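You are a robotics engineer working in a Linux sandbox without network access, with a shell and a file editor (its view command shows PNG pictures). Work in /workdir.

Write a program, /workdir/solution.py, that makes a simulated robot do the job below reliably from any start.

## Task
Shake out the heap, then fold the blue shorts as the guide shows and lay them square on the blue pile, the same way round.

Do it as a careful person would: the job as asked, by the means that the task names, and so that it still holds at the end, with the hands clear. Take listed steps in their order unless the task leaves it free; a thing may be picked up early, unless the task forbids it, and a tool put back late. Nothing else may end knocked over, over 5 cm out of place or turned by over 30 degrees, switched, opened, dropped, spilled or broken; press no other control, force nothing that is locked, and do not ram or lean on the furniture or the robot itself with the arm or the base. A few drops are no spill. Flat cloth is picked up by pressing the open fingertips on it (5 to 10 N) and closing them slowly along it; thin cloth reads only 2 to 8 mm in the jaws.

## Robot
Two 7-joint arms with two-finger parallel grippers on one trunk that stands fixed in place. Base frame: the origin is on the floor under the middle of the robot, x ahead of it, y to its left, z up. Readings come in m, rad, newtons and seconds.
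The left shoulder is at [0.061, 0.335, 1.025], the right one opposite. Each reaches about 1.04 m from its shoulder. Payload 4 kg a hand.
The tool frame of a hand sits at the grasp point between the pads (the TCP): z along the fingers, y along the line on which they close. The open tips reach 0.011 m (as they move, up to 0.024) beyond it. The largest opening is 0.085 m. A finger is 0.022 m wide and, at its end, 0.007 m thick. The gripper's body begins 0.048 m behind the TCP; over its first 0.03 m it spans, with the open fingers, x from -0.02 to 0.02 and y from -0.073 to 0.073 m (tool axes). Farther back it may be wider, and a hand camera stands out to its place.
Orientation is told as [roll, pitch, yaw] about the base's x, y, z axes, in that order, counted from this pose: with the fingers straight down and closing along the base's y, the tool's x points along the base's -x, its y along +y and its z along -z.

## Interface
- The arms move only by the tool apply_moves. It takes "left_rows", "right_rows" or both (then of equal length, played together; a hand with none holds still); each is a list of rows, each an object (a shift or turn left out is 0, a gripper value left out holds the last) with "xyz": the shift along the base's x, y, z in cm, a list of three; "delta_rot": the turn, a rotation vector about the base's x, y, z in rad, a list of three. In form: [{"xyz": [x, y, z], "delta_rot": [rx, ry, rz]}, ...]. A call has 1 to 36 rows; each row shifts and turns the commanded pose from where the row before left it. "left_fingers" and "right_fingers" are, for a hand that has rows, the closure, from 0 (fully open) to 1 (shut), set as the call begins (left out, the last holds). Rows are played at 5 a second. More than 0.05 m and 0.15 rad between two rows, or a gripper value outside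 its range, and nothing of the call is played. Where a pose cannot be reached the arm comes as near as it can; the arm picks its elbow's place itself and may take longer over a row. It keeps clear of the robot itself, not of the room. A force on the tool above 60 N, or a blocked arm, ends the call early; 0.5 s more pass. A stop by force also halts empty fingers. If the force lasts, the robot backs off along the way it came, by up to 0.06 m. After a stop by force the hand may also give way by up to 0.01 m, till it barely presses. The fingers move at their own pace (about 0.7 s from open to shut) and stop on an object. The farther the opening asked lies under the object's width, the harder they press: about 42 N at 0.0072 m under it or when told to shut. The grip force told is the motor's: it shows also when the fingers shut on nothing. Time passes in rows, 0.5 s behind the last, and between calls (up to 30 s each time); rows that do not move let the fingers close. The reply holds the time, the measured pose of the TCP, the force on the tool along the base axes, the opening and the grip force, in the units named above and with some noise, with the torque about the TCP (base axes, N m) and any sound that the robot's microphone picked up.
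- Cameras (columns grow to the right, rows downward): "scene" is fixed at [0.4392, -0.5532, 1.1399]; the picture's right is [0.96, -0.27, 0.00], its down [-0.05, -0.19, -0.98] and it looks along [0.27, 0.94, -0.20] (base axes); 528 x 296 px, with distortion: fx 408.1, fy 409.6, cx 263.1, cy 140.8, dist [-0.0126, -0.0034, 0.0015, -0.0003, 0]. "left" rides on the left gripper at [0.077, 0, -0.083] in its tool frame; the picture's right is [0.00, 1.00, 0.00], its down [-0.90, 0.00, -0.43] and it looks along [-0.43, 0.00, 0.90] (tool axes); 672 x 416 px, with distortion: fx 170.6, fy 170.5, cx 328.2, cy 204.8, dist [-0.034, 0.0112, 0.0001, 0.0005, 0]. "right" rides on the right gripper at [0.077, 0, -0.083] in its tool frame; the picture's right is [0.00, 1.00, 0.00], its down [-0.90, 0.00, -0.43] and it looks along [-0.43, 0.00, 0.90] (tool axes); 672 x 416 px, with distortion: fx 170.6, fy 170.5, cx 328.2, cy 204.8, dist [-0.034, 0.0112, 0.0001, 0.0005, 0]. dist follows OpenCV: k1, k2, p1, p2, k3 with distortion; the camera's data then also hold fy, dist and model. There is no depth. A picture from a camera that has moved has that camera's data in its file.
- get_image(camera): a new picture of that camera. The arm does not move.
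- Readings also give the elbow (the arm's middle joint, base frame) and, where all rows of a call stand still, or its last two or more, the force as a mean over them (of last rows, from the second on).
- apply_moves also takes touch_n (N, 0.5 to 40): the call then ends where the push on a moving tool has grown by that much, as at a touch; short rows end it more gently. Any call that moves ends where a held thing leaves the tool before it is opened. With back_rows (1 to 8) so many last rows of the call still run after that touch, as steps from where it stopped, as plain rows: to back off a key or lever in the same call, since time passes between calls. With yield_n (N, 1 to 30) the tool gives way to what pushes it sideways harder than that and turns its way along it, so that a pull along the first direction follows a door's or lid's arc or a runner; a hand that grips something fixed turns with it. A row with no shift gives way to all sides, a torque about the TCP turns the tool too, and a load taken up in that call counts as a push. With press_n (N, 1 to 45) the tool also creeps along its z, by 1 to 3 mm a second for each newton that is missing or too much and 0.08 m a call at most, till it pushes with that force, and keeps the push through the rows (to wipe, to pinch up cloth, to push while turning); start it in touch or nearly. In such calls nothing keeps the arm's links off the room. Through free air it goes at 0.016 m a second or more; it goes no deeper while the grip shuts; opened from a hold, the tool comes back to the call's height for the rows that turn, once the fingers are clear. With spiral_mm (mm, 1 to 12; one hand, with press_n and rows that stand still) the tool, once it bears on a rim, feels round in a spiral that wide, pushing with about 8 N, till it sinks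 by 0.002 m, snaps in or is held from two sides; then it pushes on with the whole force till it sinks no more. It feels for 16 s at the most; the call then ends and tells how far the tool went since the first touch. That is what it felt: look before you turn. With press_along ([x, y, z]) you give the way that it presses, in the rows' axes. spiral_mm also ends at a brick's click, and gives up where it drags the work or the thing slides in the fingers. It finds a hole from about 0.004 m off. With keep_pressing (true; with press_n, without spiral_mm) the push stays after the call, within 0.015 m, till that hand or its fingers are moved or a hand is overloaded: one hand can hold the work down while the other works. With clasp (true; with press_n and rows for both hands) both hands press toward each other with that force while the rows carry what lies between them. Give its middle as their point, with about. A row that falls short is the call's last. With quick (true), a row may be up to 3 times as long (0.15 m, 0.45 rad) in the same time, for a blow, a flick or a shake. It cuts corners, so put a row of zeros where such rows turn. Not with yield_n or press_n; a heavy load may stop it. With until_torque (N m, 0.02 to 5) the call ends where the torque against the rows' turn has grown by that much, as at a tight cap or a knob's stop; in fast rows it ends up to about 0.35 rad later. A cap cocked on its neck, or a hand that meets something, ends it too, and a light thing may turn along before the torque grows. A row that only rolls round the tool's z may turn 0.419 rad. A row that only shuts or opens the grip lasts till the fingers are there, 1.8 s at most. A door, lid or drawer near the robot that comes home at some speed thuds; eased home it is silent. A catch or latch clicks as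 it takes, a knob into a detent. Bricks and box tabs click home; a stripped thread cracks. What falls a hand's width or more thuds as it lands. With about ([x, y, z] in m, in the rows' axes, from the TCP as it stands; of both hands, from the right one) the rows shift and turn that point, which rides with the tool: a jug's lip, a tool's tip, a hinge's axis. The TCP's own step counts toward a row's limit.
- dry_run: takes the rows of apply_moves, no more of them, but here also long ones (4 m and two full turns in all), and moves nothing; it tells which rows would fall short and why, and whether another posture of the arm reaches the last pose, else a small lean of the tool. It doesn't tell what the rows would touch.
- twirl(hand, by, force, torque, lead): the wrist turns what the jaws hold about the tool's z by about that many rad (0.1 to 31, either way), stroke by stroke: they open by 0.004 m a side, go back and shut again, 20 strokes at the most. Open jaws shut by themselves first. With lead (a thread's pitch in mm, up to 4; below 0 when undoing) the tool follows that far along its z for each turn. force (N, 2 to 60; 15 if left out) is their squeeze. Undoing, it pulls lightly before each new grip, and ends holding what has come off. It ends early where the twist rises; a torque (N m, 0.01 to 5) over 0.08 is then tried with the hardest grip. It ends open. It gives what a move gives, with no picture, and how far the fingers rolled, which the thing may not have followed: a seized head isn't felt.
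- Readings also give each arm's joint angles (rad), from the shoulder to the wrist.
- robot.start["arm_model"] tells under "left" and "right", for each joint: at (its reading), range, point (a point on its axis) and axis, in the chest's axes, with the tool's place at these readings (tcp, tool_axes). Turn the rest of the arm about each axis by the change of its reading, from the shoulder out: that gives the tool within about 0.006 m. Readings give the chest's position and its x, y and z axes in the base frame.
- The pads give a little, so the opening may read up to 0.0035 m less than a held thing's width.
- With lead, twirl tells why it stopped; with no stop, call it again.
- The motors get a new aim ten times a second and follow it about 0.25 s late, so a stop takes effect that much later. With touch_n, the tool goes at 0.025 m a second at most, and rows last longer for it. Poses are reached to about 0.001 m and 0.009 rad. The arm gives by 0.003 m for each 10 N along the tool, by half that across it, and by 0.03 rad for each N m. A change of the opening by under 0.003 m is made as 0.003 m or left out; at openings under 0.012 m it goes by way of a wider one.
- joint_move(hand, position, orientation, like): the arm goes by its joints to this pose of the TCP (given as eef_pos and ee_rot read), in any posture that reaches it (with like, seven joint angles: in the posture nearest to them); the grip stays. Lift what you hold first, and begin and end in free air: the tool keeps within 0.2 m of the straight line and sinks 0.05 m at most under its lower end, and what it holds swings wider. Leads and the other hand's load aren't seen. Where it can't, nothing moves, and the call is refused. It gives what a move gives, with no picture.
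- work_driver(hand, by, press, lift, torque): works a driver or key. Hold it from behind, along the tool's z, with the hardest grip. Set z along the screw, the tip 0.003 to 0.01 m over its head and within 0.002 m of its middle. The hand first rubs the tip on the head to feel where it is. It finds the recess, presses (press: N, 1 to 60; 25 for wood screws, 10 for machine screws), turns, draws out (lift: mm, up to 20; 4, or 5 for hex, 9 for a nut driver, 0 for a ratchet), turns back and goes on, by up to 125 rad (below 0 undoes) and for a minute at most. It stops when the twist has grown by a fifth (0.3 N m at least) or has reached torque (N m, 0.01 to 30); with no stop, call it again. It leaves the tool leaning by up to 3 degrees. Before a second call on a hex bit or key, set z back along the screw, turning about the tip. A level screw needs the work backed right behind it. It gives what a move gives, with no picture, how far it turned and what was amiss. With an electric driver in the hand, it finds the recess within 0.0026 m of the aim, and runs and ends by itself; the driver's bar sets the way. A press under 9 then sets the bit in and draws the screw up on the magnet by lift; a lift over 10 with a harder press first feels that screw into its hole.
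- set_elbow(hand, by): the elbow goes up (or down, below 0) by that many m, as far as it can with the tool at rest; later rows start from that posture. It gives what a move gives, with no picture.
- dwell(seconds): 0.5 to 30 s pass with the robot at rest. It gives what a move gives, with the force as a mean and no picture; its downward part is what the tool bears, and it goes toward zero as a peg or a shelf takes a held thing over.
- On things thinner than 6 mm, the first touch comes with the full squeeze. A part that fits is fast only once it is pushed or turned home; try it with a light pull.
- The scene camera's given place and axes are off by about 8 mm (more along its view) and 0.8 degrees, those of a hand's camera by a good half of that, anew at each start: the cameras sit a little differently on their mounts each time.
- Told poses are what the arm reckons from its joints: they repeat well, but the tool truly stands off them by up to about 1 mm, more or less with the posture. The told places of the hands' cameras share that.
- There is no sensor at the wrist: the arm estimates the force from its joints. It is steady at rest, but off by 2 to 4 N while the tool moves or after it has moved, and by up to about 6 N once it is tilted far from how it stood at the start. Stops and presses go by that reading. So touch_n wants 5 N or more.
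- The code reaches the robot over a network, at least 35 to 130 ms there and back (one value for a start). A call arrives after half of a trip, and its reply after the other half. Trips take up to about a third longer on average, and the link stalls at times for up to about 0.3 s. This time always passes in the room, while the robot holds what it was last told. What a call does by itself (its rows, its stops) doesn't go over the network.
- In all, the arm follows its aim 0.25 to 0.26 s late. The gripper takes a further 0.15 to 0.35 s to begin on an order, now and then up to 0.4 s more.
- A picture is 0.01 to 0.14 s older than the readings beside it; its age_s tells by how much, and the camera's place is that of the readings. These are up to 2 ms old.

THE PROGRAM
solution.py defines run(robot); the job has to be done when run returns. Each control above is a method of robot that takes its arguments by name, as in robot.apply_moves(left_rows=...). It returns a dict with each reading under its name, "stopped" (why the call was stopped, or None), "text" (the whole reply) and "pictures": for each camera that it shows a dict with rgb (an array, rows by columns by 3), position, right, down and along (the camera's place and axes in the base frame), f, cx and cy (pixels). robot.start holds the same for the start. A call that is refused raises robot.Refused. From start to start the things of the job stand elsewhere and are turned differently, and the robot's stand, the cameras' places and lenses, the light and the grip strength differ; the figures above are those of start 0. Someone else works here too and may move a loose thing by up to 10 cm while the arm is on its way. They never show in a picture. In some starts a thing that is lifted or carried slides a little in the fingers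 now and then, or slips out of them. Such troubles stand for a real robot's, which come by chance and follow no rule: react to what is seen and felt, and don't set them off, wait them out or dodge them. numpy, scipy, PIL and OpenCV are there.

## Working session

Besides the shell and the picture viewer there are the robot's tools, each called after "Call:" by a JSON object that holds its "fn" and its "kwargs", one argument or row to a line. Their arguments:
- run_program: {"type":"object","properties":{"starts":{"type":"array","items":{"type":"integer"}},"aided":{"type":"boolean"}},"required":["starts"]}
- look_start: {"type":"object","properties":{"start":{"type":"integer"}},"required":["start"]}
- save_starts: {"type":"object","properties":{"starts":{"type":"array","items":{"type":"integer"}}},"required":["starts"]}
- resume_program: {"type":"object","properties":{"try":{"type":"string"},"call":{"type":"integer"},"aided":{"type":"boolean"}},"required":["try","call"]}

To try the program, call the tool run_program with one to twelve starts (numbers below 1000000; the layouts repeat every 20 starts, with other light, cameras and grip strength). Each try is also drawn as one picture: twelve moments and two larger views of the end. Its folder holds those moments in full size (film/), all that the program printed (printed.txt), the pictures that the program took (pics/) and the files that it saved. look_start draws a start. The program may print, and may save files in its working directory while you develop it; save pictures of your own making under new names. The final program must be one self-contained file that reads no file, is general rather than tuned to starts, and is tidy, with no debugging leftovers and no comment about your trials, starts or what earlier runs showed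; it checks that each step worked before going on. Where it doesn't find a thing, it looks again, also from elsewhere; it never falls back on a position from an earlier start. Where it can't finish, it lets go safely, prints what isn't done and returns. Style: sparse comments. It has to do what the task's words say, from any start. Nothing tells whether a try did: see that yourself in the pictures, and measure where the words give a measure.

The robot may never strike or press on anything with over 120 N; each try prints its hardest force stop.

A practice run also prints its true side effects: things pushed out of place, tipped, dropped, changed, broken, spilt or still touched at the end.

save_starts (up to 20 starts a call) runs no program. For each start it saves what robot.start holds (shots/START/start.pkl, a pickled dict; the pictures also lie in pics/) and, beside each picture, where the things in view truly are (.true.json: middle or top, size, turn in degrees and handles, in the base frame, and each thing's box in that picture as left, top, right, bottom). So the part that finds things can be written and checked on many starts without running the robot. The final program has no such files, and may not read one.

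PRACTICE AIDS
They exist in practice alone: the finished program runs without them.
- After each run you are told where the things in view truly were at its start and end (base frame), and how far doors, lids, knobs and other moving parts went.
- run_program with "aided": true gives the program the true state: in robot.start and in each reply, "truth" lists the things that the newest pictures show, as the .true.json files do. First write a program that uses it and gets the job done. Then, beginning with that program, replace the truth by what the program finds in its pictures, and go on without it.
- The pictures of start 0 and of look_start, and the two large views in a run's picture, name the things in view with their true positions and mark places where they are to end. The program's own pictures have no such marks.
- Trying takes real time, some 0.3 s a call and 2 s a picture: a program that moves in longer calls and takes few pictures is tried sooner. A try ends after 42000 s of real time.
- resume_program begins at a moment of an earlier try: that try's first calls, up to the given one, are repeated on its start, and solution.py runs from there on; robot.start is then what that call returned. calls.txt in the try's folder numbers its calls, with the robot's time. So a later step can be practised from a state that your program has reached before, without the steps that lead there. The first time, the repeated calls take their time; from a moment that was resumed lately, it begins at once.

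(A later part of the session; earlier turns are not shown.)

```bash
cd /workdir && ls && wc -l src/*.py && cat src/a_base.py src/b_see.py
```

```text
dev
pics
runs
shots
solution.py
src
src_011
src_019
start0
v
   71 src/a_base.py
  223 src/b_see.py
  208 src/c_arm.py
  325 src/d_job.py
   16 src/e_run.py
   66 src/y_dbg.py
   18 src/z_cal.py
   48 src/z_dry.py
   33 src/z_exp.py
   63 src/z_pin.py
 1071 total
"""Shakes out a heap of shorts, folds them as the guide shows and lays them on their pile."""
import re
from functools import partial

import cv2
import numpy as np
from scipy.ndimage import gaussian_filter1d, map_coordinates, maximum_filter1d
from scipy.spatial.transform import Rotation

HANDS = ("left", "right")
OTHER = {"left": "right", "right": "left"}
SIDE = {"left": 1.0, "right": -1.0}
TABLE, PILE_TOP = 0.735, 0.767
NEAR_EDGE, RIGHT_EDGE = 0.43, -0.74
OPENING = 0.085

# A folded pair seen from above: x toward the waistband, y toward the centre seam.
FOLD_X, BAND_X = -0.139, 0.134
FOLDED = np.array([[-0.139, 0.155], [0.135, 0.160], [0.132, -0.034], [0.095, -0.036], [0.065, -0.054],
                   [0.058, -0.136], [0.04, -0.153], [-0.11, -0.142], [-0.142, -0.122]])
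BAND_WIDTH = 0.038
# From the waistband to the second fold along the centre and the side seam, and the length of that fold.
SEAM_LENGTH, SIDE_LENGTH, FOLD_LENGTH = 0.256, 0.29, 0.283
LEFT_GRIP = 0.124


class Trouble(Exception):
    """A step did not work."""


def vec(*a):
    return np.array(a, float)


def norm(v):
    return np.linalg.norm(v, axis=-1)


def unit(v):
    return np.asarray(v, float) / (norm(v)[..., None] + 1e-12)


def way(angle):
    return np.stack([np.cos(angle), np.sin(angle)], -1)


def heading(v):
    return float(np.arctan2(v[1], v[0]))


def left_of(v):
    return np.stack([-v[..., 1], v[..., 0]], -1)


def wrap(angle):
    return (angle + np.pi) % (2 * np.pi) - np.pi


def at(xy, z):
    return vec(xy[0], xy[1], z)


def place(points, pose):
    x = way(pose[2])
    return np.asarray(points, float) @ np.array([x, left_of(x)]) + pose[:2]


def local(points, pose):
    x = way(pose[2])
    return (np.asarray(points, float) - pose[:2]) @ np.array([x, left_of(x)]).T


# ---------------------------------------------------------------- seeing

RES = 0.002
GRID = np.dstack(np.meshgrid(np.arange(0.34, 1.06, RES), np.arange(-0.86, 0.88, RES), indexing="ij"))


def project(pic, points):
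    d = points - pic["position"]
    depth = d @ pic["along"]
    x, y = (d @ pic[k] / np.maximum(depth, 1e-3) for k in ("right", "down"))
    k1, k2, p1, p2, k3 = pic["dist"]
    r2 = np.minimum(x * x + y * y, 20)
    gain = 1 + k1 * r2 + k2 * r2 ** 2 + k3 * r2 ** 3
    u = pic["f"] * (x * gain + 2 * p1 * x * y + p2 * (r2 + 2 * x * x)) + pic["cx"]
    v = pic["fy"] * (y * gain + p1 * (r2 + 2 * y * y) + 2 * p2 * x * y) + pic["cy"]
    hidden = (depth < 0.01) | (r2 > 7)
    return (np.where(hidden, -1e3, c).astype(np.float32) for c in (u, v))


def sample(image, points):
    cells = (np.asarray(points) - GRID[0, 0]) / RES
    return map_coordinates(image.astype(np.float32, copy=False), np.moveaxis(cells, -1, 0), order=1)


def disc(radius):
    n = 2 * round(radius / RES) + 1
    return cv2.getStructuringElement(cv2.MORPH_ELLIPSE, (n, n))


def fill(polygon, margin=0.0):
    mask = np.zeros(GRID.shape[:2], np.uint8)
    cv2.fillPoly(mask, [np.round((polygon - GRID[0, 0])[:, ::-1] / RES * 16).astype(np.int32)], 1, shift=4)
    return cv2.dilate(mask, disc(margin)) > 0


def area(mask):
    return np.count_nonzero(mask) * RES ** 2


def largest(mask):
    mask = cv2.morphologyEx(mask.astype(np.uint8), cv2.MORPH_OPEN, disc(0.004))
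    n, labels, stats, _ = cv2.connectedComponentsWithStats(mask)
    return labels == (1 + stats[1:, 4].argmax() if n > 1 else -1)


def outline(mask):
    """The edge of a mask, counter-clockwise, a point every RES."""
    contour = max(cv2.findContours(mask.astype(np.uint8), cv2.RETR_EXTERNAL, cv2.CHAIN_APPROX_NONE)[0], key=len)
    edge = gaussian_filter1d(contour[:, 0, ::-1] * RES + GRID[0, 0], 1.0, axis=0, mode="wrap")
    if (left_of(edge) * np.roll(edge, -1, 0)).sum() < 0:
        edge = edge[::-1]
    run = np.r_[0, np.cumsum(norm(np.diff(edge, axis=0)))]
    return np.column_stack([np.interp(np.arange(0, run[-1], RES), run, c) for c in edge.T])


def inward(mask, tip, radius=0.05):
    points = GRID[mask]
    return unit(points[norm(points - tip) < radius].mean(0) - tip)


def farthest(points, direction):
    reach = points @ direction
    ends = points[reach > reach.max() - 0.003]
    return ends[norm(ends - ends.mean(0)).argmin()]


class View:
    """Pictures from a hand at rest, redrawn as a map of the plane at height z; error is that of the camera's place."""

    def __init__(self, pics, z=TABLE + 0.005, error=0.0):
        pic = dict(pics[-1], position=np.asarray(pics[-1]["position"]) - error)
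        u, v = project(pic, np.dstack([GRID, np.full(GRID.shape[:2], z)]))
        rows, columns = pic["rgb"].shape[:2]
        fingers = np.clip(228 + 0.6 * (np.abs(u - pic["cx"]) - 95), 228, rows - 2)
        self.eye, self.z = pic["position"], z
        self.seen = (u > 1) & (u < columns - 2) & (v > 1) & (v < fingers)
        rgb = np.mean([p["rgb"] for p in pics], 0, dtype=np.float32)
        red, _, blue = cv2.split(cv2.GaussianBlur(rgb, (0, 0), 0.9))
        self.blue = (cv2.remap((blue - red) / (blue + red + 15), u, v, cv2.INTER_LINEAR) > 0.07) & self.seen
        shade = cv2.GaussianBlur(cv2.remap(np.log(rgb.sum(2) + 10), u, v, cv2.INTER_CUBIC), (0, 0), 1.3)
        inside = cv2.erode(self.blue.astype(np.uint8), disc(0.008))
        self.bends = [cv2.Sobel(shade, -1, dy, 2 - dy, ksize=3) / 4 * inside for dy in range(3)]

    def behind(self, pile, margin=0.018):
        """The part of the map that the pile covers."""
        foot = place(FOLDED, pile)
        top = self.eye[:2] + (foot - self.eye[:2]) * (self.eye[2] - self.z) / (self.eye[2] - PILE_TOP)
        return fill(foot, margin) | fill(top, margin)

    def line(self, points, across):
        """How clearly a dark line passes through the points, square to across; 1 is a stitched seam."""
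        xx, xy, yy = (sample(b, points) for b in self.bends)
        a, b = across[..., 0], across[..., 1]
        sharp = xx * a * a + 2 * xy * a * b + yy * b * b
        return np.clip((sharp - np.abs(xx + yy - sharp)) / 0.008, 0, 1)


def shift_between(first, second):
    """How far the cloth in the second view lies from where it lies in the first; both are from one place."""
    common = cv2.erode((first.seen & second.seen).astype(np.uint8), disc(0.03)) * (norm(GRID - first.eye[:2]) < 0.27)
    images = [cv2.GaussianBlur(view.blue.astype(np.float32), (0, 0), 3) for view in (first, second)]
    try:
        match, warp = cv2.findTransformECC(*images, np.eye(2, 3, dtype=np.float32), cv2.MOTION_TRANSLATION,
                                           (cv2.TERM_CRITERIA_COUNT, 30, 0), common, 1)
    except cv2.error:
        return None
    return warp[::-1, 2] * RES if match > 0.97 else None


def rim(view, pose):
    """Points round the folded shape at pose, their outward normals, and how far beyond each the blue reaches."""
    corners = place(FOLDED, pose)
    sides = [(a + k * (b - a), left_of(unit(b - a))) for a, b in zip(corners, np.roll(corners, -1, 0))
             for k in np.arange(0.015, norm(b - a) - 0.012, 0.01) / norm(b - a)]
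    points, normals = map(np.array, zip(*sides))
    blue = sample(view.blue, points + np.arange(-0.03, 0.04, 0.001)[:, None, None] * normals)
    return points, normals, blue.sum(0) * 0.001 - 0.03


def fit_pile(view, near=None):
    """The pose of the pile and the share of its outline that is seen there."""
    score = np.where(view.seen, view.blue * 2.0 - 1, 0).astype(np.float32)[::2, ::2]
    allowed = True if near is None else norm(GRID[::2, ::2] - near[:2]) < 0.14
    best = (-1.0, ())
    for angle in np.arange(-0.8, 0.8, 0.05):
        shape = np.zeros((131, 131), np.uint8)
        corners = place(0.96 * FOLDED, vec(0, 0, angle)) / (2 * RES) + 65
        cv2.fillPoly(shape, [np.round(corners[:, ::-1] * 16).astype(np.int32)], 1, shift=4)
        ring = cv2.dilate(shape, np.ones((9, 9))) - shape
        fit = cv2.filter2D(score, -1, shape.astype(np.float32) - ring, borderType=cv2.BORDER_CONSTANT)
        fit = fit * allowed / (shape.sum() + ring.sum())
        i, j = np.unravel_index(fit.argmax(), fit.shape)
        best = max(best, (fit[i, j], (*GRID[2 * i, 2 * j], angle)))
    pose, grown = np.array(best[1]), -0.005
    for _ in range(5):
        points, normals, beyond = rim(view, pose)
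        weight = 1 / (1 + ((beyond - grown) / 0.006) ** 2)
        terms = np.column_stack([normals, (left_of(points - pose[:2]) * normals).sum(1), np.ones(len(points))])
        *change, grown = np.linalg.lstsq(terms * weight[:, None], beyond * weight, rcond=None)[0]
        pose += change
    return pose, np.mean(np.abs(beyond - np.clip(grown, -0.012, 0.003)) < 0.007)


def find_waist(view, mask):
    """Finds the centre seam meeting the waistband's stitching along the near edge of the cloth.

    Returns the waist's pose (its middle, looking down the seam), its left and right corner, and how clear it is."""
    edge = outline(mask)
    n = len(edge)
    normal = left_of(unit(np.roll(edge, -10, 0) - np.roll(edge, 10, 0)))
    depths = np.arange(0.024, 0.057, 0.002)[:, None, None]
    band = view.line(edge + depths * normal, normal).max(0)
    beside = [np.mean([np.roll(band, side * k) for k in range(5, 50)], 0) for side in (1, -1)]
    straight = norm(np.roll(edge, 50, 0) - np.roll(edge, -50, 0)) > 0.16
    slants = np.arange(-0.45, 0.46, 0.03)
    steps = np.arange(0.015, 0.15, 0.004)[:, None, None]
    seams = []
    for slant in slants:
        axis = normal * np.cos(slant) + left_of(normal) * np.sin(slant)
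        ray = view.line(edge + BAND_WIDTH * normal + steps * axis, left_of(axis))
        seams.append((ray + maximum_filter1d(ray, 3, axis=1, mode="wrap")).mean(0) / 2 * (axis[:, 0] > 0.82))
    score = np.min([np.max(seams, 0), *beside], 0) * straight
    i = score.argmax()
    angle = heading(normal[i]) + slants[np.argmax(seams, 0)[i]]
    middle = edge[i] + BAND_WIDTH * (normal[i] - way(angle))
    bulge = ((np.roll(edge, -12, 0) + np.roll(edge, 12, 0) - 2 * edge) * normal).sum(1)
    arcs = np.arange(50, 115)
    corners = []
    for side in (-1, 1):
        where = (i + side * arcs) % n
        corners.append(edge[where[np.argmax(bulge[where] - 0.1 * np.abs(arcs * RES - 0.18))]])
    return vec(*middle, wrap(angle)), np.array(corners), score[i]


def find_hems(mask, waist):
    """Each leg's inner and outer hem corner, left leg first; no inner ones unless a gap runs up to the crotch."""
    edge = outline(mask)
    edge = np.roll(edge, -norm(edge - waist[:2]).argmin(), 0)
    along, aside = local(edge, waist).T
    outer = [np.argmax(along + 0.8 * side * aside) for side in (1, -1)]
    between = np.arange(outer[1], outer[0])
    if len(between) < 50:
        return None, edge[outer]
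    notch = between[np.argmin(along[between] + (np.abs(aside[between]) > 0.07))]
    if not (0.22 < along[notch] < 0.37 and abs(aside[notch]) < 0.05):
        return None, edge[outer]
    inner = [leg[np.argmax(along[leg] - 0.9 * side * aside[leg])]
             for side, leg in ((1, np.arange(notch, outer[0] + 1)), (-1, np.arange(outer[1], notch + 1)))]
    return edge[inner], edge[outer]


def find_fold(mask, held):
    """The ends of the second fold on the halved shorts, seam side first, or None unless leg lies on leg.

    held is the pose of the centre fold: its waist end, looking toward the hems."""
    edge = outline(mask)
    along, aside = local(edge, held).T
    seam = (aside < 0.06) & (along > 0.06) & (along < 0.27)
    if seam.sum() < 80:
        return None
    slope, offset = np.polyfit(along[seam], aside[seam], 1)
    along, aside = local(edge, vec(*place([0, offset], held), held[2] + slope)).T
    middle, corner = edge[np.argmin(along + aside)], edge[np.argmin(along - 0.6 * aside)]
    near = np.argmin(np.abs(norm(edge - middle) - SEAM_LENGTH) + (aside > 0.1))
    off_square, off_corner = along - along[near], norm(edge - corner) - SIDE_LENGTH
    ends = edge[[near, np.argmin(np.abs(off_square + off_corner) + (aside < 0.14))]]
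    hull = cv2.contourArea(cv2.convexHull(edge.astype(np.float32)))
    sizes = norm(corner - middle), norm(ends[0] - ends[1]), np.ptp(along), area(mask) / hull
    limits = (0.14, 0.215), (0.245, 0.315), (0.40, 0.50), (0.92, 1.1)
    global SIZES; SIZES = (*sizes, slope, off_corner[np.argmin(np.abs(off_square) + (aside < 0.14))], local(middle, held))
    return ends if all(low < size < high for size, (low, high) in zip(sizes, limits)) else None


def judge(view, pile):
    """How far the cloth on the pile sticks out beyond it, and how clearly a waistband shows in its place."""
    x, y = local(outline(largest(view.blue & fill(place(FOLDED, pile), 0.2))), pile).T
    directions = way(np.arange(8) * np.pi / 4).T
    out = ((np.column_stack([x, y]) @ directions).max(0) - (FOLDED @ directions).max(0))
    run = np.arange(0.02, 0.13, 0.004)
    band = max(view.line(place(np.column_stack([depth + slant * (run - 0.075), run]), pile), way(pile[2] - slant)).mean()
               for depth in BAND_X - BAND_WIDTH + np.arange(-0.022, 0.025, 0.002) for slant in np.arange(-0.24, 0.25, 0.03))
    return out, band
```

```bash
cd /workdir && cat src/c_arm.py
```

```text
# ---------------------------------------------------------------- moving

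DOWN = np.diag([-1.0, 1.0, -1.0])
UPPER_ARM, FOREARM, HAND, FINGERTIP = 0.421, 0.314, 0.31, 0.02
CAMERA = vec(0.077, 0, -0.083)


def shoulder(hand):
    return vec(0.06, 0.335 * SIDE[hand], 1.025)


def azimuth(hand, point):
    return heading(point[:2] - shoulder(hand)[:2])


def tipped(lean):
    """The turn that swings hanging fingers toward lean by its length."""
    return Rotation.from_rotvec([lean[1], -lean[0], 0]).as_matrix()


def tool(yaw, lean=(0, 0)):
    """Fingers down, the camera's side toward yaw, then tipped toward lean."""
    c, s = way(yaw)
    return tipped(lean) @ np.array([[c, s, 0], [s, -c, 0], [0, 0, -1]])


def tip_pose(tip, axes):
    return tip - FINGERTIP * axes[:, 2], axes


def overreach(hand, tip, axes):
    wrist = tip - (HAND + FINGERTIP) * axes[:, 2] - shoulder(hand)
    length, flat = norm(wrist), norm(wrist[:2])
    cosine = (length ** 2 + FOREARM ** 2 - UPPER_ARM ** 2) / (2 * length * FOREARM)
    pitch = np.arctan2(wrist[2], flat) - np.arccos(np.clip(cosine, -1, 1))
    forearm = at(wrist[:2] / flat * np.cos(pitch), np.sin(pitch))
    return max(0, length - 0.705) + 0.1 * max(0, np.arccos(np.clip(forearm @ axes[:, 2], -1, 1)) - 1.8)


def carry(hand, tip, yaw=None, lean=(0, 0)):
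    """The pose with the fingertips at tip, tipped outward as far as the reach needs."""
    outward = azimuth(hand, tip)
    options = [tool(outward if yaw is None else yaw, lean + extra * way(outward)) for extra in np.arange(0, 2, 0.04)]
    return tip_pose(tip, min(options, key=lambda axes: overreach(hand, tip, axes)))


def touch(hand, spot, closing, least_tilt=0.0):
    """The pose with both fingertips level on spot, closing as nearly along closing as the reach allows.

    Returns the pose, its yaw and its cost."""
    outward, best = azimuth(hand, spot), None
    for yaw in outward + np.arange(-1.6, 1.61, 0.05):
        askew = abs(wrap(2 * (yaw + np.pi / 2 - heading(closing)))) / 2
        for tilt in np.arange(least_tilt, 1.05, 0.04):
            axes = tool(yaw, tilt * way(yaw))
            short = overreach(hand, spot, axes)
            cost = askew + tilt ** 2 + 100 * short + 0.05 * abs(yaw - outward)
            if best is None or cost < best[2]:
                best = (spot - FINGERTIP * axes[:, 2] + at(0.01 * tilt * way(yaw), 0.011 * np.sin(tilt)), axes), yaw, cost
            if not short:
                break
    return best


def station(y):
    return vec(0.54, y, 1.16), tool(0, (0.2, 0))


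def raised(poses, dz):
    return {hand: (p + vec(0, 0, dz), axes) for hand, (p, axes) in poses.items()}


def both(value):
    return dict.fromkeys(HANDS, value)


def shaken(poses, times, depth=0.11):
    return [dict(leg, step=0.14) for _ in range(times) for leg in (raised(poses, -depth), poses)]


class Arms:
    def __init__(self, robot):
        self.robot, self.now = robot, robot.start
        self.holding = set()
        self.camera_error = both(np.zeros(3))

    def pose(self, hand):
        axes = Rotation.from_euler("xyz", self.now[hand + "_ee_rot"]).as_matrix() @ DOWN
        return np.array(self.now[hand + "_eef_pos"], float), axes

    def tip(self, hand):
        p, axes = self.pose(hand)
        return p + FINGERTIP * axes[:, 2]

    def width(self, hand):
        return self.now[hand + "_gripper_width"]

    def has_cloth(self, hand):
        return 0.0008 < self.width(hand) < 0.035

    def look(self, hand, z=TABLE + 0.005, shots=1):
        pics = [self.robot.get_image(camera=hand)["pictures"][hand] for _ in range(shots)]
        return View(pics, z, self.pose(hand)[1] @ self.camera_error[hand])

    def calibrate(self, hand, turn=1.1):
        """Turns the camera on the spot above the pile: what the pile seems to shift by is the camera's own error."""
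        views = []
        for yaw in (turn * SIDE[hand], -turn * SIDE[hand]):
            axes = tool(yaw, 0.15 * way(yaw))
            self.follow([{hand: (vec(0.58, 0.07 * SIDE[hand], 1.18) - axes @ CAMERA, axes)}, {"rows": 3}])
            views.append(self.look(hand, PILE_TOP))
        shift = shift_between(*views)
        if shift is None or norm(shift) > 0.035:
            return False
        error = left_of(shift) / (2 * np.sin(turn * SIDE[hand]))
        self.camera_error[hand] = self.camera_error[hand] + at(error, 0) @ tool(0, (0.15, 0))
        return True

    def send(self, **args):
        try:
            self.now = self.robot.apply_moves(**args)
        except self.robot.Refused as refusal:
            raise Trouble(str(refusal))
        lost = {hand for hand in self.holding if not self.has_cloth(hand)}
        self.holding -= lost
        if lost:
            raise Trouble("the cloth left the fingers")
        stopped = self.now["stopped"]
        if stopped and "touch_n" not in args and "left the tool" not in stopped:
            raise Trouble(stopped)
        return not stopped

    def follow(self, legs, step=0.09, gaps=None):
        """Plays legs of {hand: pose}; a leg may name its own longest step or least number of rows.

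        Returns how far a hand ended from its goal."""
        legs = [leg for leg in legs if leg]
        gaps = {**dict.fromkeys(self.holding, 0.0), **(gaps or {})}
        fingers = {hand + "_fingers": 1 - gap / OPENING for hand, gap in gaps.items()}
        goals = {hand: leg[hand] for leg in legs for hand in HANDS if hand in leg}
        while legs:
            here, rows, ends = {hand: self.pose(hand) for hand in {*goals, *gaps}}, [], []
            for leg in legs:
                moves, n = {}, leg.get("rows", 1)
                for hand, (p0, axes0) in here.items():
                    p1, axes1 = here[hand] = leg.get(hand, here[hand])
                    shift, turn = moves[hand] = p1 - p0, Rotation.from_matrix(axes1 @ axes0.T).as_rotvec()
                    n = max(n, int(np.ceil(max(norm(shift) / leg.get("step", step), norm(turn) / 0.3) - 0.02)))
                if len(rows) + n > 36:
                    break
                rows += n * [{hand: {"xyz": (100 * shift / n).tolist(), "delta_rot": (turn / n).tolist()}
                              for hand, (shift, turn) in moves.items()}]
                ends.append(len(rows))
            played = self.send(quick=True, **fingers, **{hand + "_rows": [row[hand] for row in rows] for hand in here})
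            cut = re.search(r"(?:stopped in|out of reach.*?) row (\d+)", self.now["text"])
            legs = legs[played + np.searchsorted(ends, int(cut[1]) if cut else len(rows)):]
        return max((norm(self.pose(hand)[0] - p) for hand, (p, _) in goals.items()), default=0.0)

    def grip(self, gaps, rows=1, **args):
        for hand, gap in gaps.items():
            args.update({hand + "_rows": [{}] * rows, hand + "_fingers": 1 - gap / OPENING})
        self.send(**args) or self.send(**args)

    def press(self, gaps, force, rows=1):
        self.grip(gaps, rows, press_n=force, press_along=[0, 0, -1])

    def pinch(self, poses, gaps, force=8):
        """Presses the open fingertips on the cloth and closes them along it."""
        legs = [raised(poses, 0.07), dict(raised(poses, 0.02), step=0.05), dict(raised(poses, 0.002), step=0.018)]
        if self.follow(legs, gaps=gaps) > 0.02:
            raise Trouble("a hand did not get to the cloth")
        self.press(gaps, force, rows=2)
        self.press(dict.fromkeys(poses, 0.0), force)
        self.holding |= {hand for hand in poses if self.has_cloth(hand)}
        if not self.holding >= set(poses):
            raise Trouble("a pinch caught no cloth")

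    def tauten(self, span):
        """Draws the hands apart to span, or till the cloth pulls; returns the span that leaves it just slack."""
        apart = self.tip("left") - self.tip("right")
        n = int(min(span - norm(apart), 0.14) / 0.01)
        if n > 0:
            self.send(touch_n=5, **{h + "_rows": [{"xyz": (0.5 * SIDE[h] * unit(apart)).tolist()}] * n for h in HANDS})
        return norm(self.tip("left") - self.tip("right")) - 0.008

    def let_go(self, gaps, force=0):
        """Opens the fingers, with a force so as to spread the pinch out again; returns the legs that draw them clear."""
        self.holding -= set(gaps)
        self.press(gaps, force) if force else self.grip(gaps)
        back = {hand: (p - 0.025 * axes[:, 2], axes) for hand in gaps for p, axes in [self.pose(hand)]}
        return [dict(raised(back, 0.005), step=0.02), raised(back, 0.09)]

    def is_tangled(self, hand):
        q = self.now[hand + "_joint angles"]
        return abs(q[2]) > 1.3 or abs(q[4]) > 1.5 or abs(q[6]) > 2.0

    def untangle(self, hand, pose):
        """Brings an empty hand to pose in the arm's plain posture."""
        swing = SIDE[hand] * azimuth(hand, pose[0])
        try:
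            self.now = self.robot.joint_move(
                hand=hand, position=pose[0].tolist(), like=[-swing, 0.35, 0, 1.2, 0, 1.4, swing],
                orientation=Rotation.from_matrix(pose[1] @ DOWN).as_euler("xyz").tolist())
        except self.robot.Refused:
            twist = SIDE[hand] * self.now[hand + "_joint angles"][6]
            self.follow([{hand: (pose[0], tool(-twist / 2))}, {hand: pose}])
```

```bash
cd /workdir && cat src/d_job.py
```

```text
# ---------------------------------------------------------------- the job

V = {}


class Job:
    """Each step acts, looks at what came of it and returns the step that is due next."""

    def __init__(self, robot):
        self.arms = Arms(robot)
        self.pile = self.view = self.mask = None
        self.hangs = self.spreads = 0
        self.laid = 0
        self.lack = "the shorts are not on the pile"

    def note(self, *a):
        pass

    def find_pile(self, hand):
        for near in (self.pile, None):
            pose, fit = fit_pile(self.arms.look(hand, PILE_TOP - 0.007), near)
            self.note("pile", pose, fit)
            if fit > 0.6:
                self.pile = pose
                return True
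        return False

    def look(self, hand, shots=1):
        self.view = self.arms.look(hand, shots=shots)
        self.mask = largest(self.view.blue & ~self.view.behind(self.pile) & (GRID[..., 0] < 1.0))
        return area(self.mask) > 0.012

    def stand_back(self, legs=()):
        self.arms.follow(legs)
        stations = {"left": station(self.pile[1] + 0.03), "right": station(-0.42)}
        self.arms.follow([stations, {"rows": 2}], gaps=both(OPENING))
        for hand in filter(self.arms.is_tangled, HANDS):
            self.arms.untangle(hand, stations[hand])

    def survey(self, legs=()):
        """Takes both hands up, and looks at the pile and at the table to the right of it."""
        self.stand_back(legs)
        self.find_pile("left")
        found = self.look("right", shots=2)
        self.note("survey", area(self.mask))
        return found

    def spot(self, xy):
        on_pile = sample(fill(place(FOLDED, self.pile), 0.03), [xy])[0] > 0.5
        return at(xy, (PILE_TOP if on_pile else TABLE) + 0.004)

    def lane(self):
        """The middle of the free table to the right of the pile."""
        return np.clip(place(FOLDED, self.pile)[:, 1].min() - 0.28, -0.44, -0.36)

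    def lifted(self):
        return {h: carry(h, self.arms.tip(h) + vec(0, 0, 0.12)) for h in HANDS if self.arms.tip(h)[2] < 0.88}

    def at_tip(self, hand, tip, inset, rise=0.0):
        direction = inward(self.mask, tip)
        return touch(hand, self.spot(tip + inset * direction) + vec(0, 0, rise), left_of(direction))[0]

    def begin(self):
        arms = self.arms
        arms.untangle("left", station(0.45))
        arms.untangle("right", station(0.0))
        for y in (0.0, -0.25, 0.12):
            arms.follow([{"right": station(y)}])
            if self.find_pile("right"):
                break
        else:
            raise Trouble("the pile is not to be seen")
        for hand in HANDS[::-1]:
            arms.calibrate(hand) or arms.calibrate(hand, 0.9)
            arms.follow([{hand: station(0.42 * SIDE[hand])}])
        self.note("calib", arms.camera_error)
        return self.pick_up

    def recover(self):
        if self.pile is None:
            return self.begin
        if self.arms.holding:
            return self.shake_out
        return self.decide() if self.survey([self.lifted()]) else self.pick_up

    def pick_up(self):
        """Finds the shorts wherever they lie and takes them by an outer tip."""
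        self.arms.follow([self.lifted(), {h: station(0.42 * SIDE[h]) for h in HANDS}], gaps=both(OPENING))
        for hand in HANDS:
            if self.look(hand) and SIDE[hand] * (GRID[self.mask].mean(0)[1] - self.pile[1]) > 0:
                points = GRID[self.mask]
                spokes = points - points.mean(0)
                far = norm(points - shoulder(hand)[:2]) > 0.95
                off_table = (points[:, 0] < NEAR_EDGE + 0.02) | (points[:, 1] < RIGHT_EDGE + 0.01)
                toward = unit(shoulder(OTHER[hand])[:2] - points.mean(0))
                return partial(self.take, hand, points[np.argmax(norm(spokes) + 0.5 * spokes @ toward - far - off_table)])
        return self.take_off_pile

    def take(self, hand, tip):
        self.note("heap", hand, tip)
        self.arms.pinch({hand: self.at_tip(hand, tip, 0.028, rise=0.008)}, {hand: 0.05})
        return self.shake_out

    def take_off_pile(self):
        spot = at(place([0.1, 0.02], self.pile), PILE_TOP + 0.02)
        self.stand_back([self.lifted()])
        self.arms.follow([{"left": station(0.45)}])
        self.arms.pinch({"right": touch("right", spot, left_of(way(self.pile[2])))[0]}, {"right": 0.035}, force=6)
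        self.lack = "the shorts are not on the pile"
        return self.shake_out

    def trail(self, hand, length=1.0):
        """Shakes the shorts from one hand, draws them along the table and takes their far end in the other."""
        arms, free, side = self.arms, OTHER[hand], SIDE[hand]
        if free in arms.holding:
            arms.let_go({free: 0.06})
        here, y = arms.tip(hand)[:2], self.pile[1]
        over, start = vec(0.58, y + 0.33 * side), vec(0.52, y + 0.11 * side, 1.42)
        end = at(start + length * ((vec(0.72, 0.71, 0) if side > 0 else vec(0.88, -0.68, 0)) - start), 0.93 - 0.15 * (1 - length))
        hang = {hand: carry(hand, at(over, 1.5))}
        rising = [{hand: carry(hand, at(here + k * (over - here), z))} for k, z in ((0.1, 1.25), (0.5, 1.47))]
        rising[0][free] = carry(free, vec(0.62, -0.62 * side, 1.12))
        arms.follow([self.lifted(), *rising, hang, *shaken(hang, 3), {hand: carry(hand, start)}, {"rows": 2},
                     *({hand: carry(hand, start + k * (end - start)), "step": 0.07} for k in (0.5, 1))], gaps={free: OPENING})
        eye = vec(0.46, y + 0.2 * side * length, 1.04), tool(0.6 * side, 0.5 * way(0.6 * side))
        for rise in (0.0, 0.08, 0.16):
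            arms.follow([{hand: carry(hand, end + vec(0, 0, rise)), free: eye}])
            if self.look(free):
                tip = farthest(GRID[self.mask], unit(start - end)[:2])
                if not sample(self.view.behind(self.pile, 0.03), [tip])[0]:
                    break
        else:
            raise Trouble("the trailing end is not to be seen")
        self.note("trailed", tip, rise, length)
        if norm(tip - shoulder(free)[:2]) > 0.97 and length == 1.0:
            return self.trail(hand, 0.7)
        arms.pinch({free: self.at_tip(free, tip, 0.018)}, {free: 0.045})

    def shake_out(self):
        """Passes the shorts from hand to hand, each time by their lowest tip, and hangs them between the last two."""
        arms = self.arms
        for hand in HANDS if "right" not in arms.holding else ["right"]:
            self.trail(hand)
        self.hangs = 0
        held = arms.tip("right")
        span = norm(held - arms.tip("left")) + 0.25 * (held[2] - TABLE) - 0.01
        return self.hang(span, {**self.lifted(), "right": carry("right", held + vec(-0.14, 0.06, 0.12))})

    def hang_by(self, tips):
        tips = dict(zip(HANDS, sorted(tips, key=lambda p: -p[1])))
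        self.note("tips", tips)
        self.arms.pinch({h: self.at_tip(h, tips[h], 0.028) for h in HANDS}, both(0.05))
        return self.hang(norm(self.arms.tip("left") - self.arms.tip("right")), self.lifted())

    def hang(self, span, first):
        """Shakes the shorts between both hands and draws them up over the table's edge."""
        span, middle = np.clip(span, 0.35, 0.52), self.lane()
        self.hangs, self.spreads = self.hangs + 1, 0

        def pair(x, z, lean=0.4):
            return {h: carry(h, vec(x, middle + SIDE[h] * span / 2, z), lean=(lean, 0)) for h in HANDS}

        self.arms.follow([first, pair(0.56, 1.32), {"rows": 1}])
        span = self.arms.tauten(0.585)
        self.note("span", span)
        hang = pair(0.56, 1.32)
        self.arms.follow([*shaken(hang, 3), pair(0.35, 1.25, 0.1), {"rows": 2}, pair(0.35, 0.99, 0.1)])
        self.arms.follow([pair(0.64, 0.96), pair(0.86, 0.775)], step=0.06)
        return self.decide() if self.survey(self.arms.let_go(both(0.04))) else self.pick_up

    def decide(self):
        """Tells from the look of the shorts what they need next."""
        points = GRID[self.mask]
        waist, corners, clear = find_waist(self.view, self.mask)
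        if clear > 0.6:
            inner, tips = find_hems(self.mask, waist)
            ends = local(corners, waist)
            whole = np.ptp(ends[:, 1]) > 0.335 and np.ptp([0, *ends[:, 0]]) < 0.04
            self.note("waist", waist, clear, ends, whole, None if inner is None else local(inner, waist), local(tips, waist))
            if whole and self.spreads and self.lies_flat(waist, inner, tips):
                return partial(self.fold_legs, waist, inner)
            if whole and self.spreads < 3:
                return partial(self.spread, waist, corners)
            if not self.spreads:
                return partial(self.take, "right", corners[np.abs(ends[:, 1]).argmax()])
        elif self.spreads or np.mean(points[:, 0] < NEAR_EDGE + 0.012) > 0.012:
            tips = [farthest(points, way(0.8 * side)) for side in (1, -1)]
        else:
            nearest = points[points[:, 0] < points[:, 0].min() + 0.06, 1].mean()
            side = 1 if 2 * nearest > points[:, 1].min() + points[:, 1].max() else -1
            tips = [farthest(points[points[:, 0] > NEAR_EDGE], vec(-1, 0.5 * side)), farthest(points, way(-1.0 * side))]
        self.note("nowaist", clear)
        if self.hangs >= 3 or area(self.mask) < 0.11 or norm(tips[0] - tips[1]) < 0.4:
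            return self.pick_up
        return partial(self.hang_by, tips)

    def lies_flat(self, waist, inner, outer):
        if inner is None or norm(inner[0] - inner[1]) > 0.068:
            return False
        along, aside = local([*inner, *outer], waist).T
        return along[:2].min() > 0.39 and along[2:].min() > 0.405 and np.abs(aside[2:] - aside[:2]).min() > 0.21

    def spread(self, waist, corners):
        """Takes the waistband by its ends, shakes the shorts and lays them out with the legs pointing away."""
        arms, middle = self.arms, self.lane()
        self.spreads += 1
        along, across = way(waist[2]), left_of(way(waist[2]))
        spots = {h: corner + 0.022 * along - SIDE[h] * 0.018 * across for h, corner in zip(HANDS, corners)}
        arms.pinch({h: touch(h, self.spot(spots[h]), along)[0] for h in HANDS}, both(0.045), force=9)
        span = min(norm(spots["left"] - spots["right"]) + 0.003, 0.335)
        # The lane runs a little toward the left arm, which has to reach across.
        lane = vec(0.485, middle, V.get("skew", 1.0) * (-0.31 - middle))

        def pair(x, z, lean=0.5, **leg):
            tips = {h: at(place([x, SIDE[h] * span / 2], lane), z) for h in HANDS}
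            return {**{h: carry(h, tips[h], lane[2] - np.pi / 2, lean * way(lane[2])) for h in HANDS}, **leg}

        hang = pair(0.12, 1.36)
        arms.follow([raised({h: arms.pose(h) for h in HANDS}, 0.06), pair(0.12, 1.1), hang, *shaken(hang, 2), pair(0.12, 1.3, rows=3),
                     pair(0.38, 1.25, rows=3), pair(0.38, 1.14, step=0.14), pair(0.19, 0.94, step=0.05),
                     pair(0.0, TABLE + 0.012, lean=0.0, step=0.04)])
        return self.decide() if self.survey(arms.let_go(both(0.045), force=4)) else self.pick_up

    def fold_legs(self, waist, inner):
        """Lifts the shorts by their centre line, so that leg hangs on leg, and lays them down beside the pile."""
        arms = self.arms
        axis = unit(inner.mean(0) - waist[:2])
        astride = inner[0] - inner[1] + 0.045 * left_of(axis)
        spots = {"left": waist[:2] + 0.024 * axis, "right": inner.mean(0) - 0.022 * axis}
        gaps = {"left": V.get("gap1", 0.048), "right": min(OPENING, norm(astride))}
        grips = {"left": touch("left", self.spot(spots["left"]), way(1.07), 0.9),
                 "right": touch("right", self.spot(spots["right"]), astride, 0.55)}
        self.note("fold1", spots, gaps, [g[1:] for g in grips.values()])
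        arms.pinch({h: g[0] for h, g in grips.items()}, gaps, force=10)
        if min(map(arms.width, HANDS)) < 0.003:
            return self.decide() if self.survey(arms.let_go(gaps, force=4)) else self.pick_up
        span = norm(spots["left"] - spots["right"]) + 0.008 - gaps["left"] / 2 * abs(left_of(way(grips["left"][1])) @ axis)
        begin, finish = heading(-axis) % (2 * np.pi), 1.0
        end = vec(0.625, min(place(FOLDED, self.pile)[:, 1].min() - 0.055, -0.16))
        travel = min(1.02 - norm(end - shoulder("left")[:2]), 0.25)

        def line(tip, angle, hem_z, leans=(0.7, 0.55), **leg):
            hem = at(tip[:2] - np.sqrt(span ** 2 - (hem_z - tip[2]) ** 2) * way(angle), hem_z)
            done = np.clip((begin - angle) / (begin - finish), 0, 1)
            for h, p, lean in zip(HANDS, (tip, hem), leans):
                yaw = grips[h][1]
                leg[h] = carry(h, p, yaw + done * (finish - np.pi - yaw), lean * way(yaw + done * (finish - np.pi / 2 - yaw)))
            return leg

        def landing(k, step=0.045):
            height = k * k * (3 - 2 * k)
            tip = at(end + k * travel * way(finish - np.pi / 2), TABLE + 0.02 + 0.175 * height)
            return line(tip, finish + 0.24 * k, TABLE + 0.018 + 0.272 * height, (0.6, 0.3), step=step)

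        hang = line(vec(0.62, -0.18, 1.12), 2.0, 1.12)
        arms.follow([line(at(spots["left"] + vec(0, 0.05), 0.83), begin - 0.12, 0.87, step=0.05),
                     line(vec(0.51, -0.24, 1.0), 2.7, 1.08), hang, *shaken(hang, 2, 0.06)])
        self.note("hang1")
        arms.follow([line(at(end + vec(0.06, -0.02), 1.0), finish + 0.35, 1.08), landing(1, 0.07), *map(landing, (0.7, 0.25, 0))])
        held = vec(*place([0.024, 0.02], vec(*arms.tip("left")[:2], finish)), finish + np.pi)
        return partial(self.fold_onto_pile, held) if self.survey(arms.let_go(both(0.03))) else self.pick_up

    def fold_onto_pile(self, held, gap=0.075):
        """Lifts the halved shorts by the line of the second fold and lays them on the pile, waistband on top."""
        arms = self.arms
        ends = find_fold(self.mask, held)
        self.note("fold2", held, ends, SIZES)
        if ends is None:
            return self.pick_up
        across = unit(ends[0] - ends[1])
        spots = {"left": ends[0] - 0.028 * across, "right": ends[1] + 0.036 * across}
        lying = vec(*(spots["left"] - LEFT_GRIP * across), heading(-left_of(across)))
        arms.pinch({h: touch(h, self.spot(spots[h]), way(lying[2]))[0] for h in HANDS}, both(gap), force=10)
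        if min(map(arms.width, HANDS)) < 0.0055:
            found = self.survey(arms.let_go(both(gap), force=4))
            return partial(self.fold_onto_pile, held, OPENING) if found and gap < OPENING else self.pick_up
        span = norm(spots["left"] - spots["right"]) + 0.008
        left = LEFT_GRIP - (FOLD_LENGTH - norm(ends[0] - ends[1])) / 2

        def pair(pose, x, z, roll, **leg):
            yaw = pose[2] - np.pi / 2
            # The wrists stay before the middle of the trunk, where the elbows need to bend least.
            aslant = roll * np.clip(-3 * place([-0.4, 0], pose)[1], -0.2, 0.2)
            axes = tipped(roll * way(pose[2])) @ tool(yaw, aslant * way(yaw))
            for h, y in zip(HANDS, (left, left - span)):
                tip = at(place([x, y], pose), z)
                leg[h] = carry(h, tip, yaw, roll * way(pose[2])) if overreach(h, tip, axes) else tip_pose(tip, axes)
            return leg

        hang = pair(lying, 0.0, 1.08, 0.0)
        arms.follow([pair(lying, 0.0, 0.85, 0.0, step=0.04), hang, *shaken(hang, 1, 0.05), pair(self.pile, 0.1, 1.08, 0.3)], step=0.07)
        self.note("hang2", span, [arms.width(h) * 1000 for h in HANDS])
        if min(map(arms.width, HANDS)) < 0.0048:
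            raise Trouble("a leg dropped out of the fingers")
        x0, x1, z0, z1 = BAND_X + 0.04, FOLD_X + gap / 2 - 0.012, PILE_TOP + 0.235, PILE_TOP + 0.018
        miss = arms.follow([pair(self.pile, x0, z0 + 0.03, 0.3), {"rows": 2},
                            *(pair(self.pile, x0 + k * (x1 - x0), z0 + k * (z1 - z0), 0.3 + 0.72 * k) for k in (0, 0.5, 1))], step=0.035)
        self.note("laid2", miss)
        arms.let_go(both(0.028))
        self.laid += 1
        self.lack = "the shorts lie on the pile, but not neatly"
        arms.follow([pair(self.pile, x1 - 0.042, z1 + 0.006, 0.94, step=0.02), pair(self.pile, x1 - 0.03, z1 + 0.1, 0.6),
                     pair(self.pile, x1 + 0.05, z1 + 0.16, 0.1)])
        return self.smooth

    def inspect(self):
        self.stand_back([self.lifted()])
        out, band = judge(self.arms.look("left", PILE_TOP + 0.006, shots=2), self.pile)
        self.note("placed", out, band)
        return out[::2].max(), band

    def smooth(self):
        """Pats down what the pinches left standing, and checks the result."""
        arms = self.arms
        pats = (([0.122, 0.146], [0.035, -0.135]), ([-0.122, 0.13], [0.124, -0.022]), ([-0.04, 0.135], [0.124, 0.002]),
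                ([0.035, 0.14], [-0.122, -0.115]), ([-0.122, 0.05], [-0.04, -0.12]))
        arms.follow([{h: carry(h, at(place([-0.05, 0.15 * SIDE[h]], self.pile), 0.93)) for h in HANDS}], gaps=both(0.0))
        for spots in pats:
            poses = {h: carry(h, at(place(p, self.pile), PILE_TOP + 0.012), None, 0.35 * way(-1.2 * SIDE[h])) for h, p in zip(HANDS, spots)}
            arms.follow([raised(poses, 0.06), dict(poses, step=0.025), {"rows": 2}, dict(raised(poses, 0.06), step=0.04)])
        out, band = self.inspect()
        if out < 0.02 and band > 0.5:
            self.lack = None
        return self.take_off_pile if self.lack and self.laid < 3 else None
```

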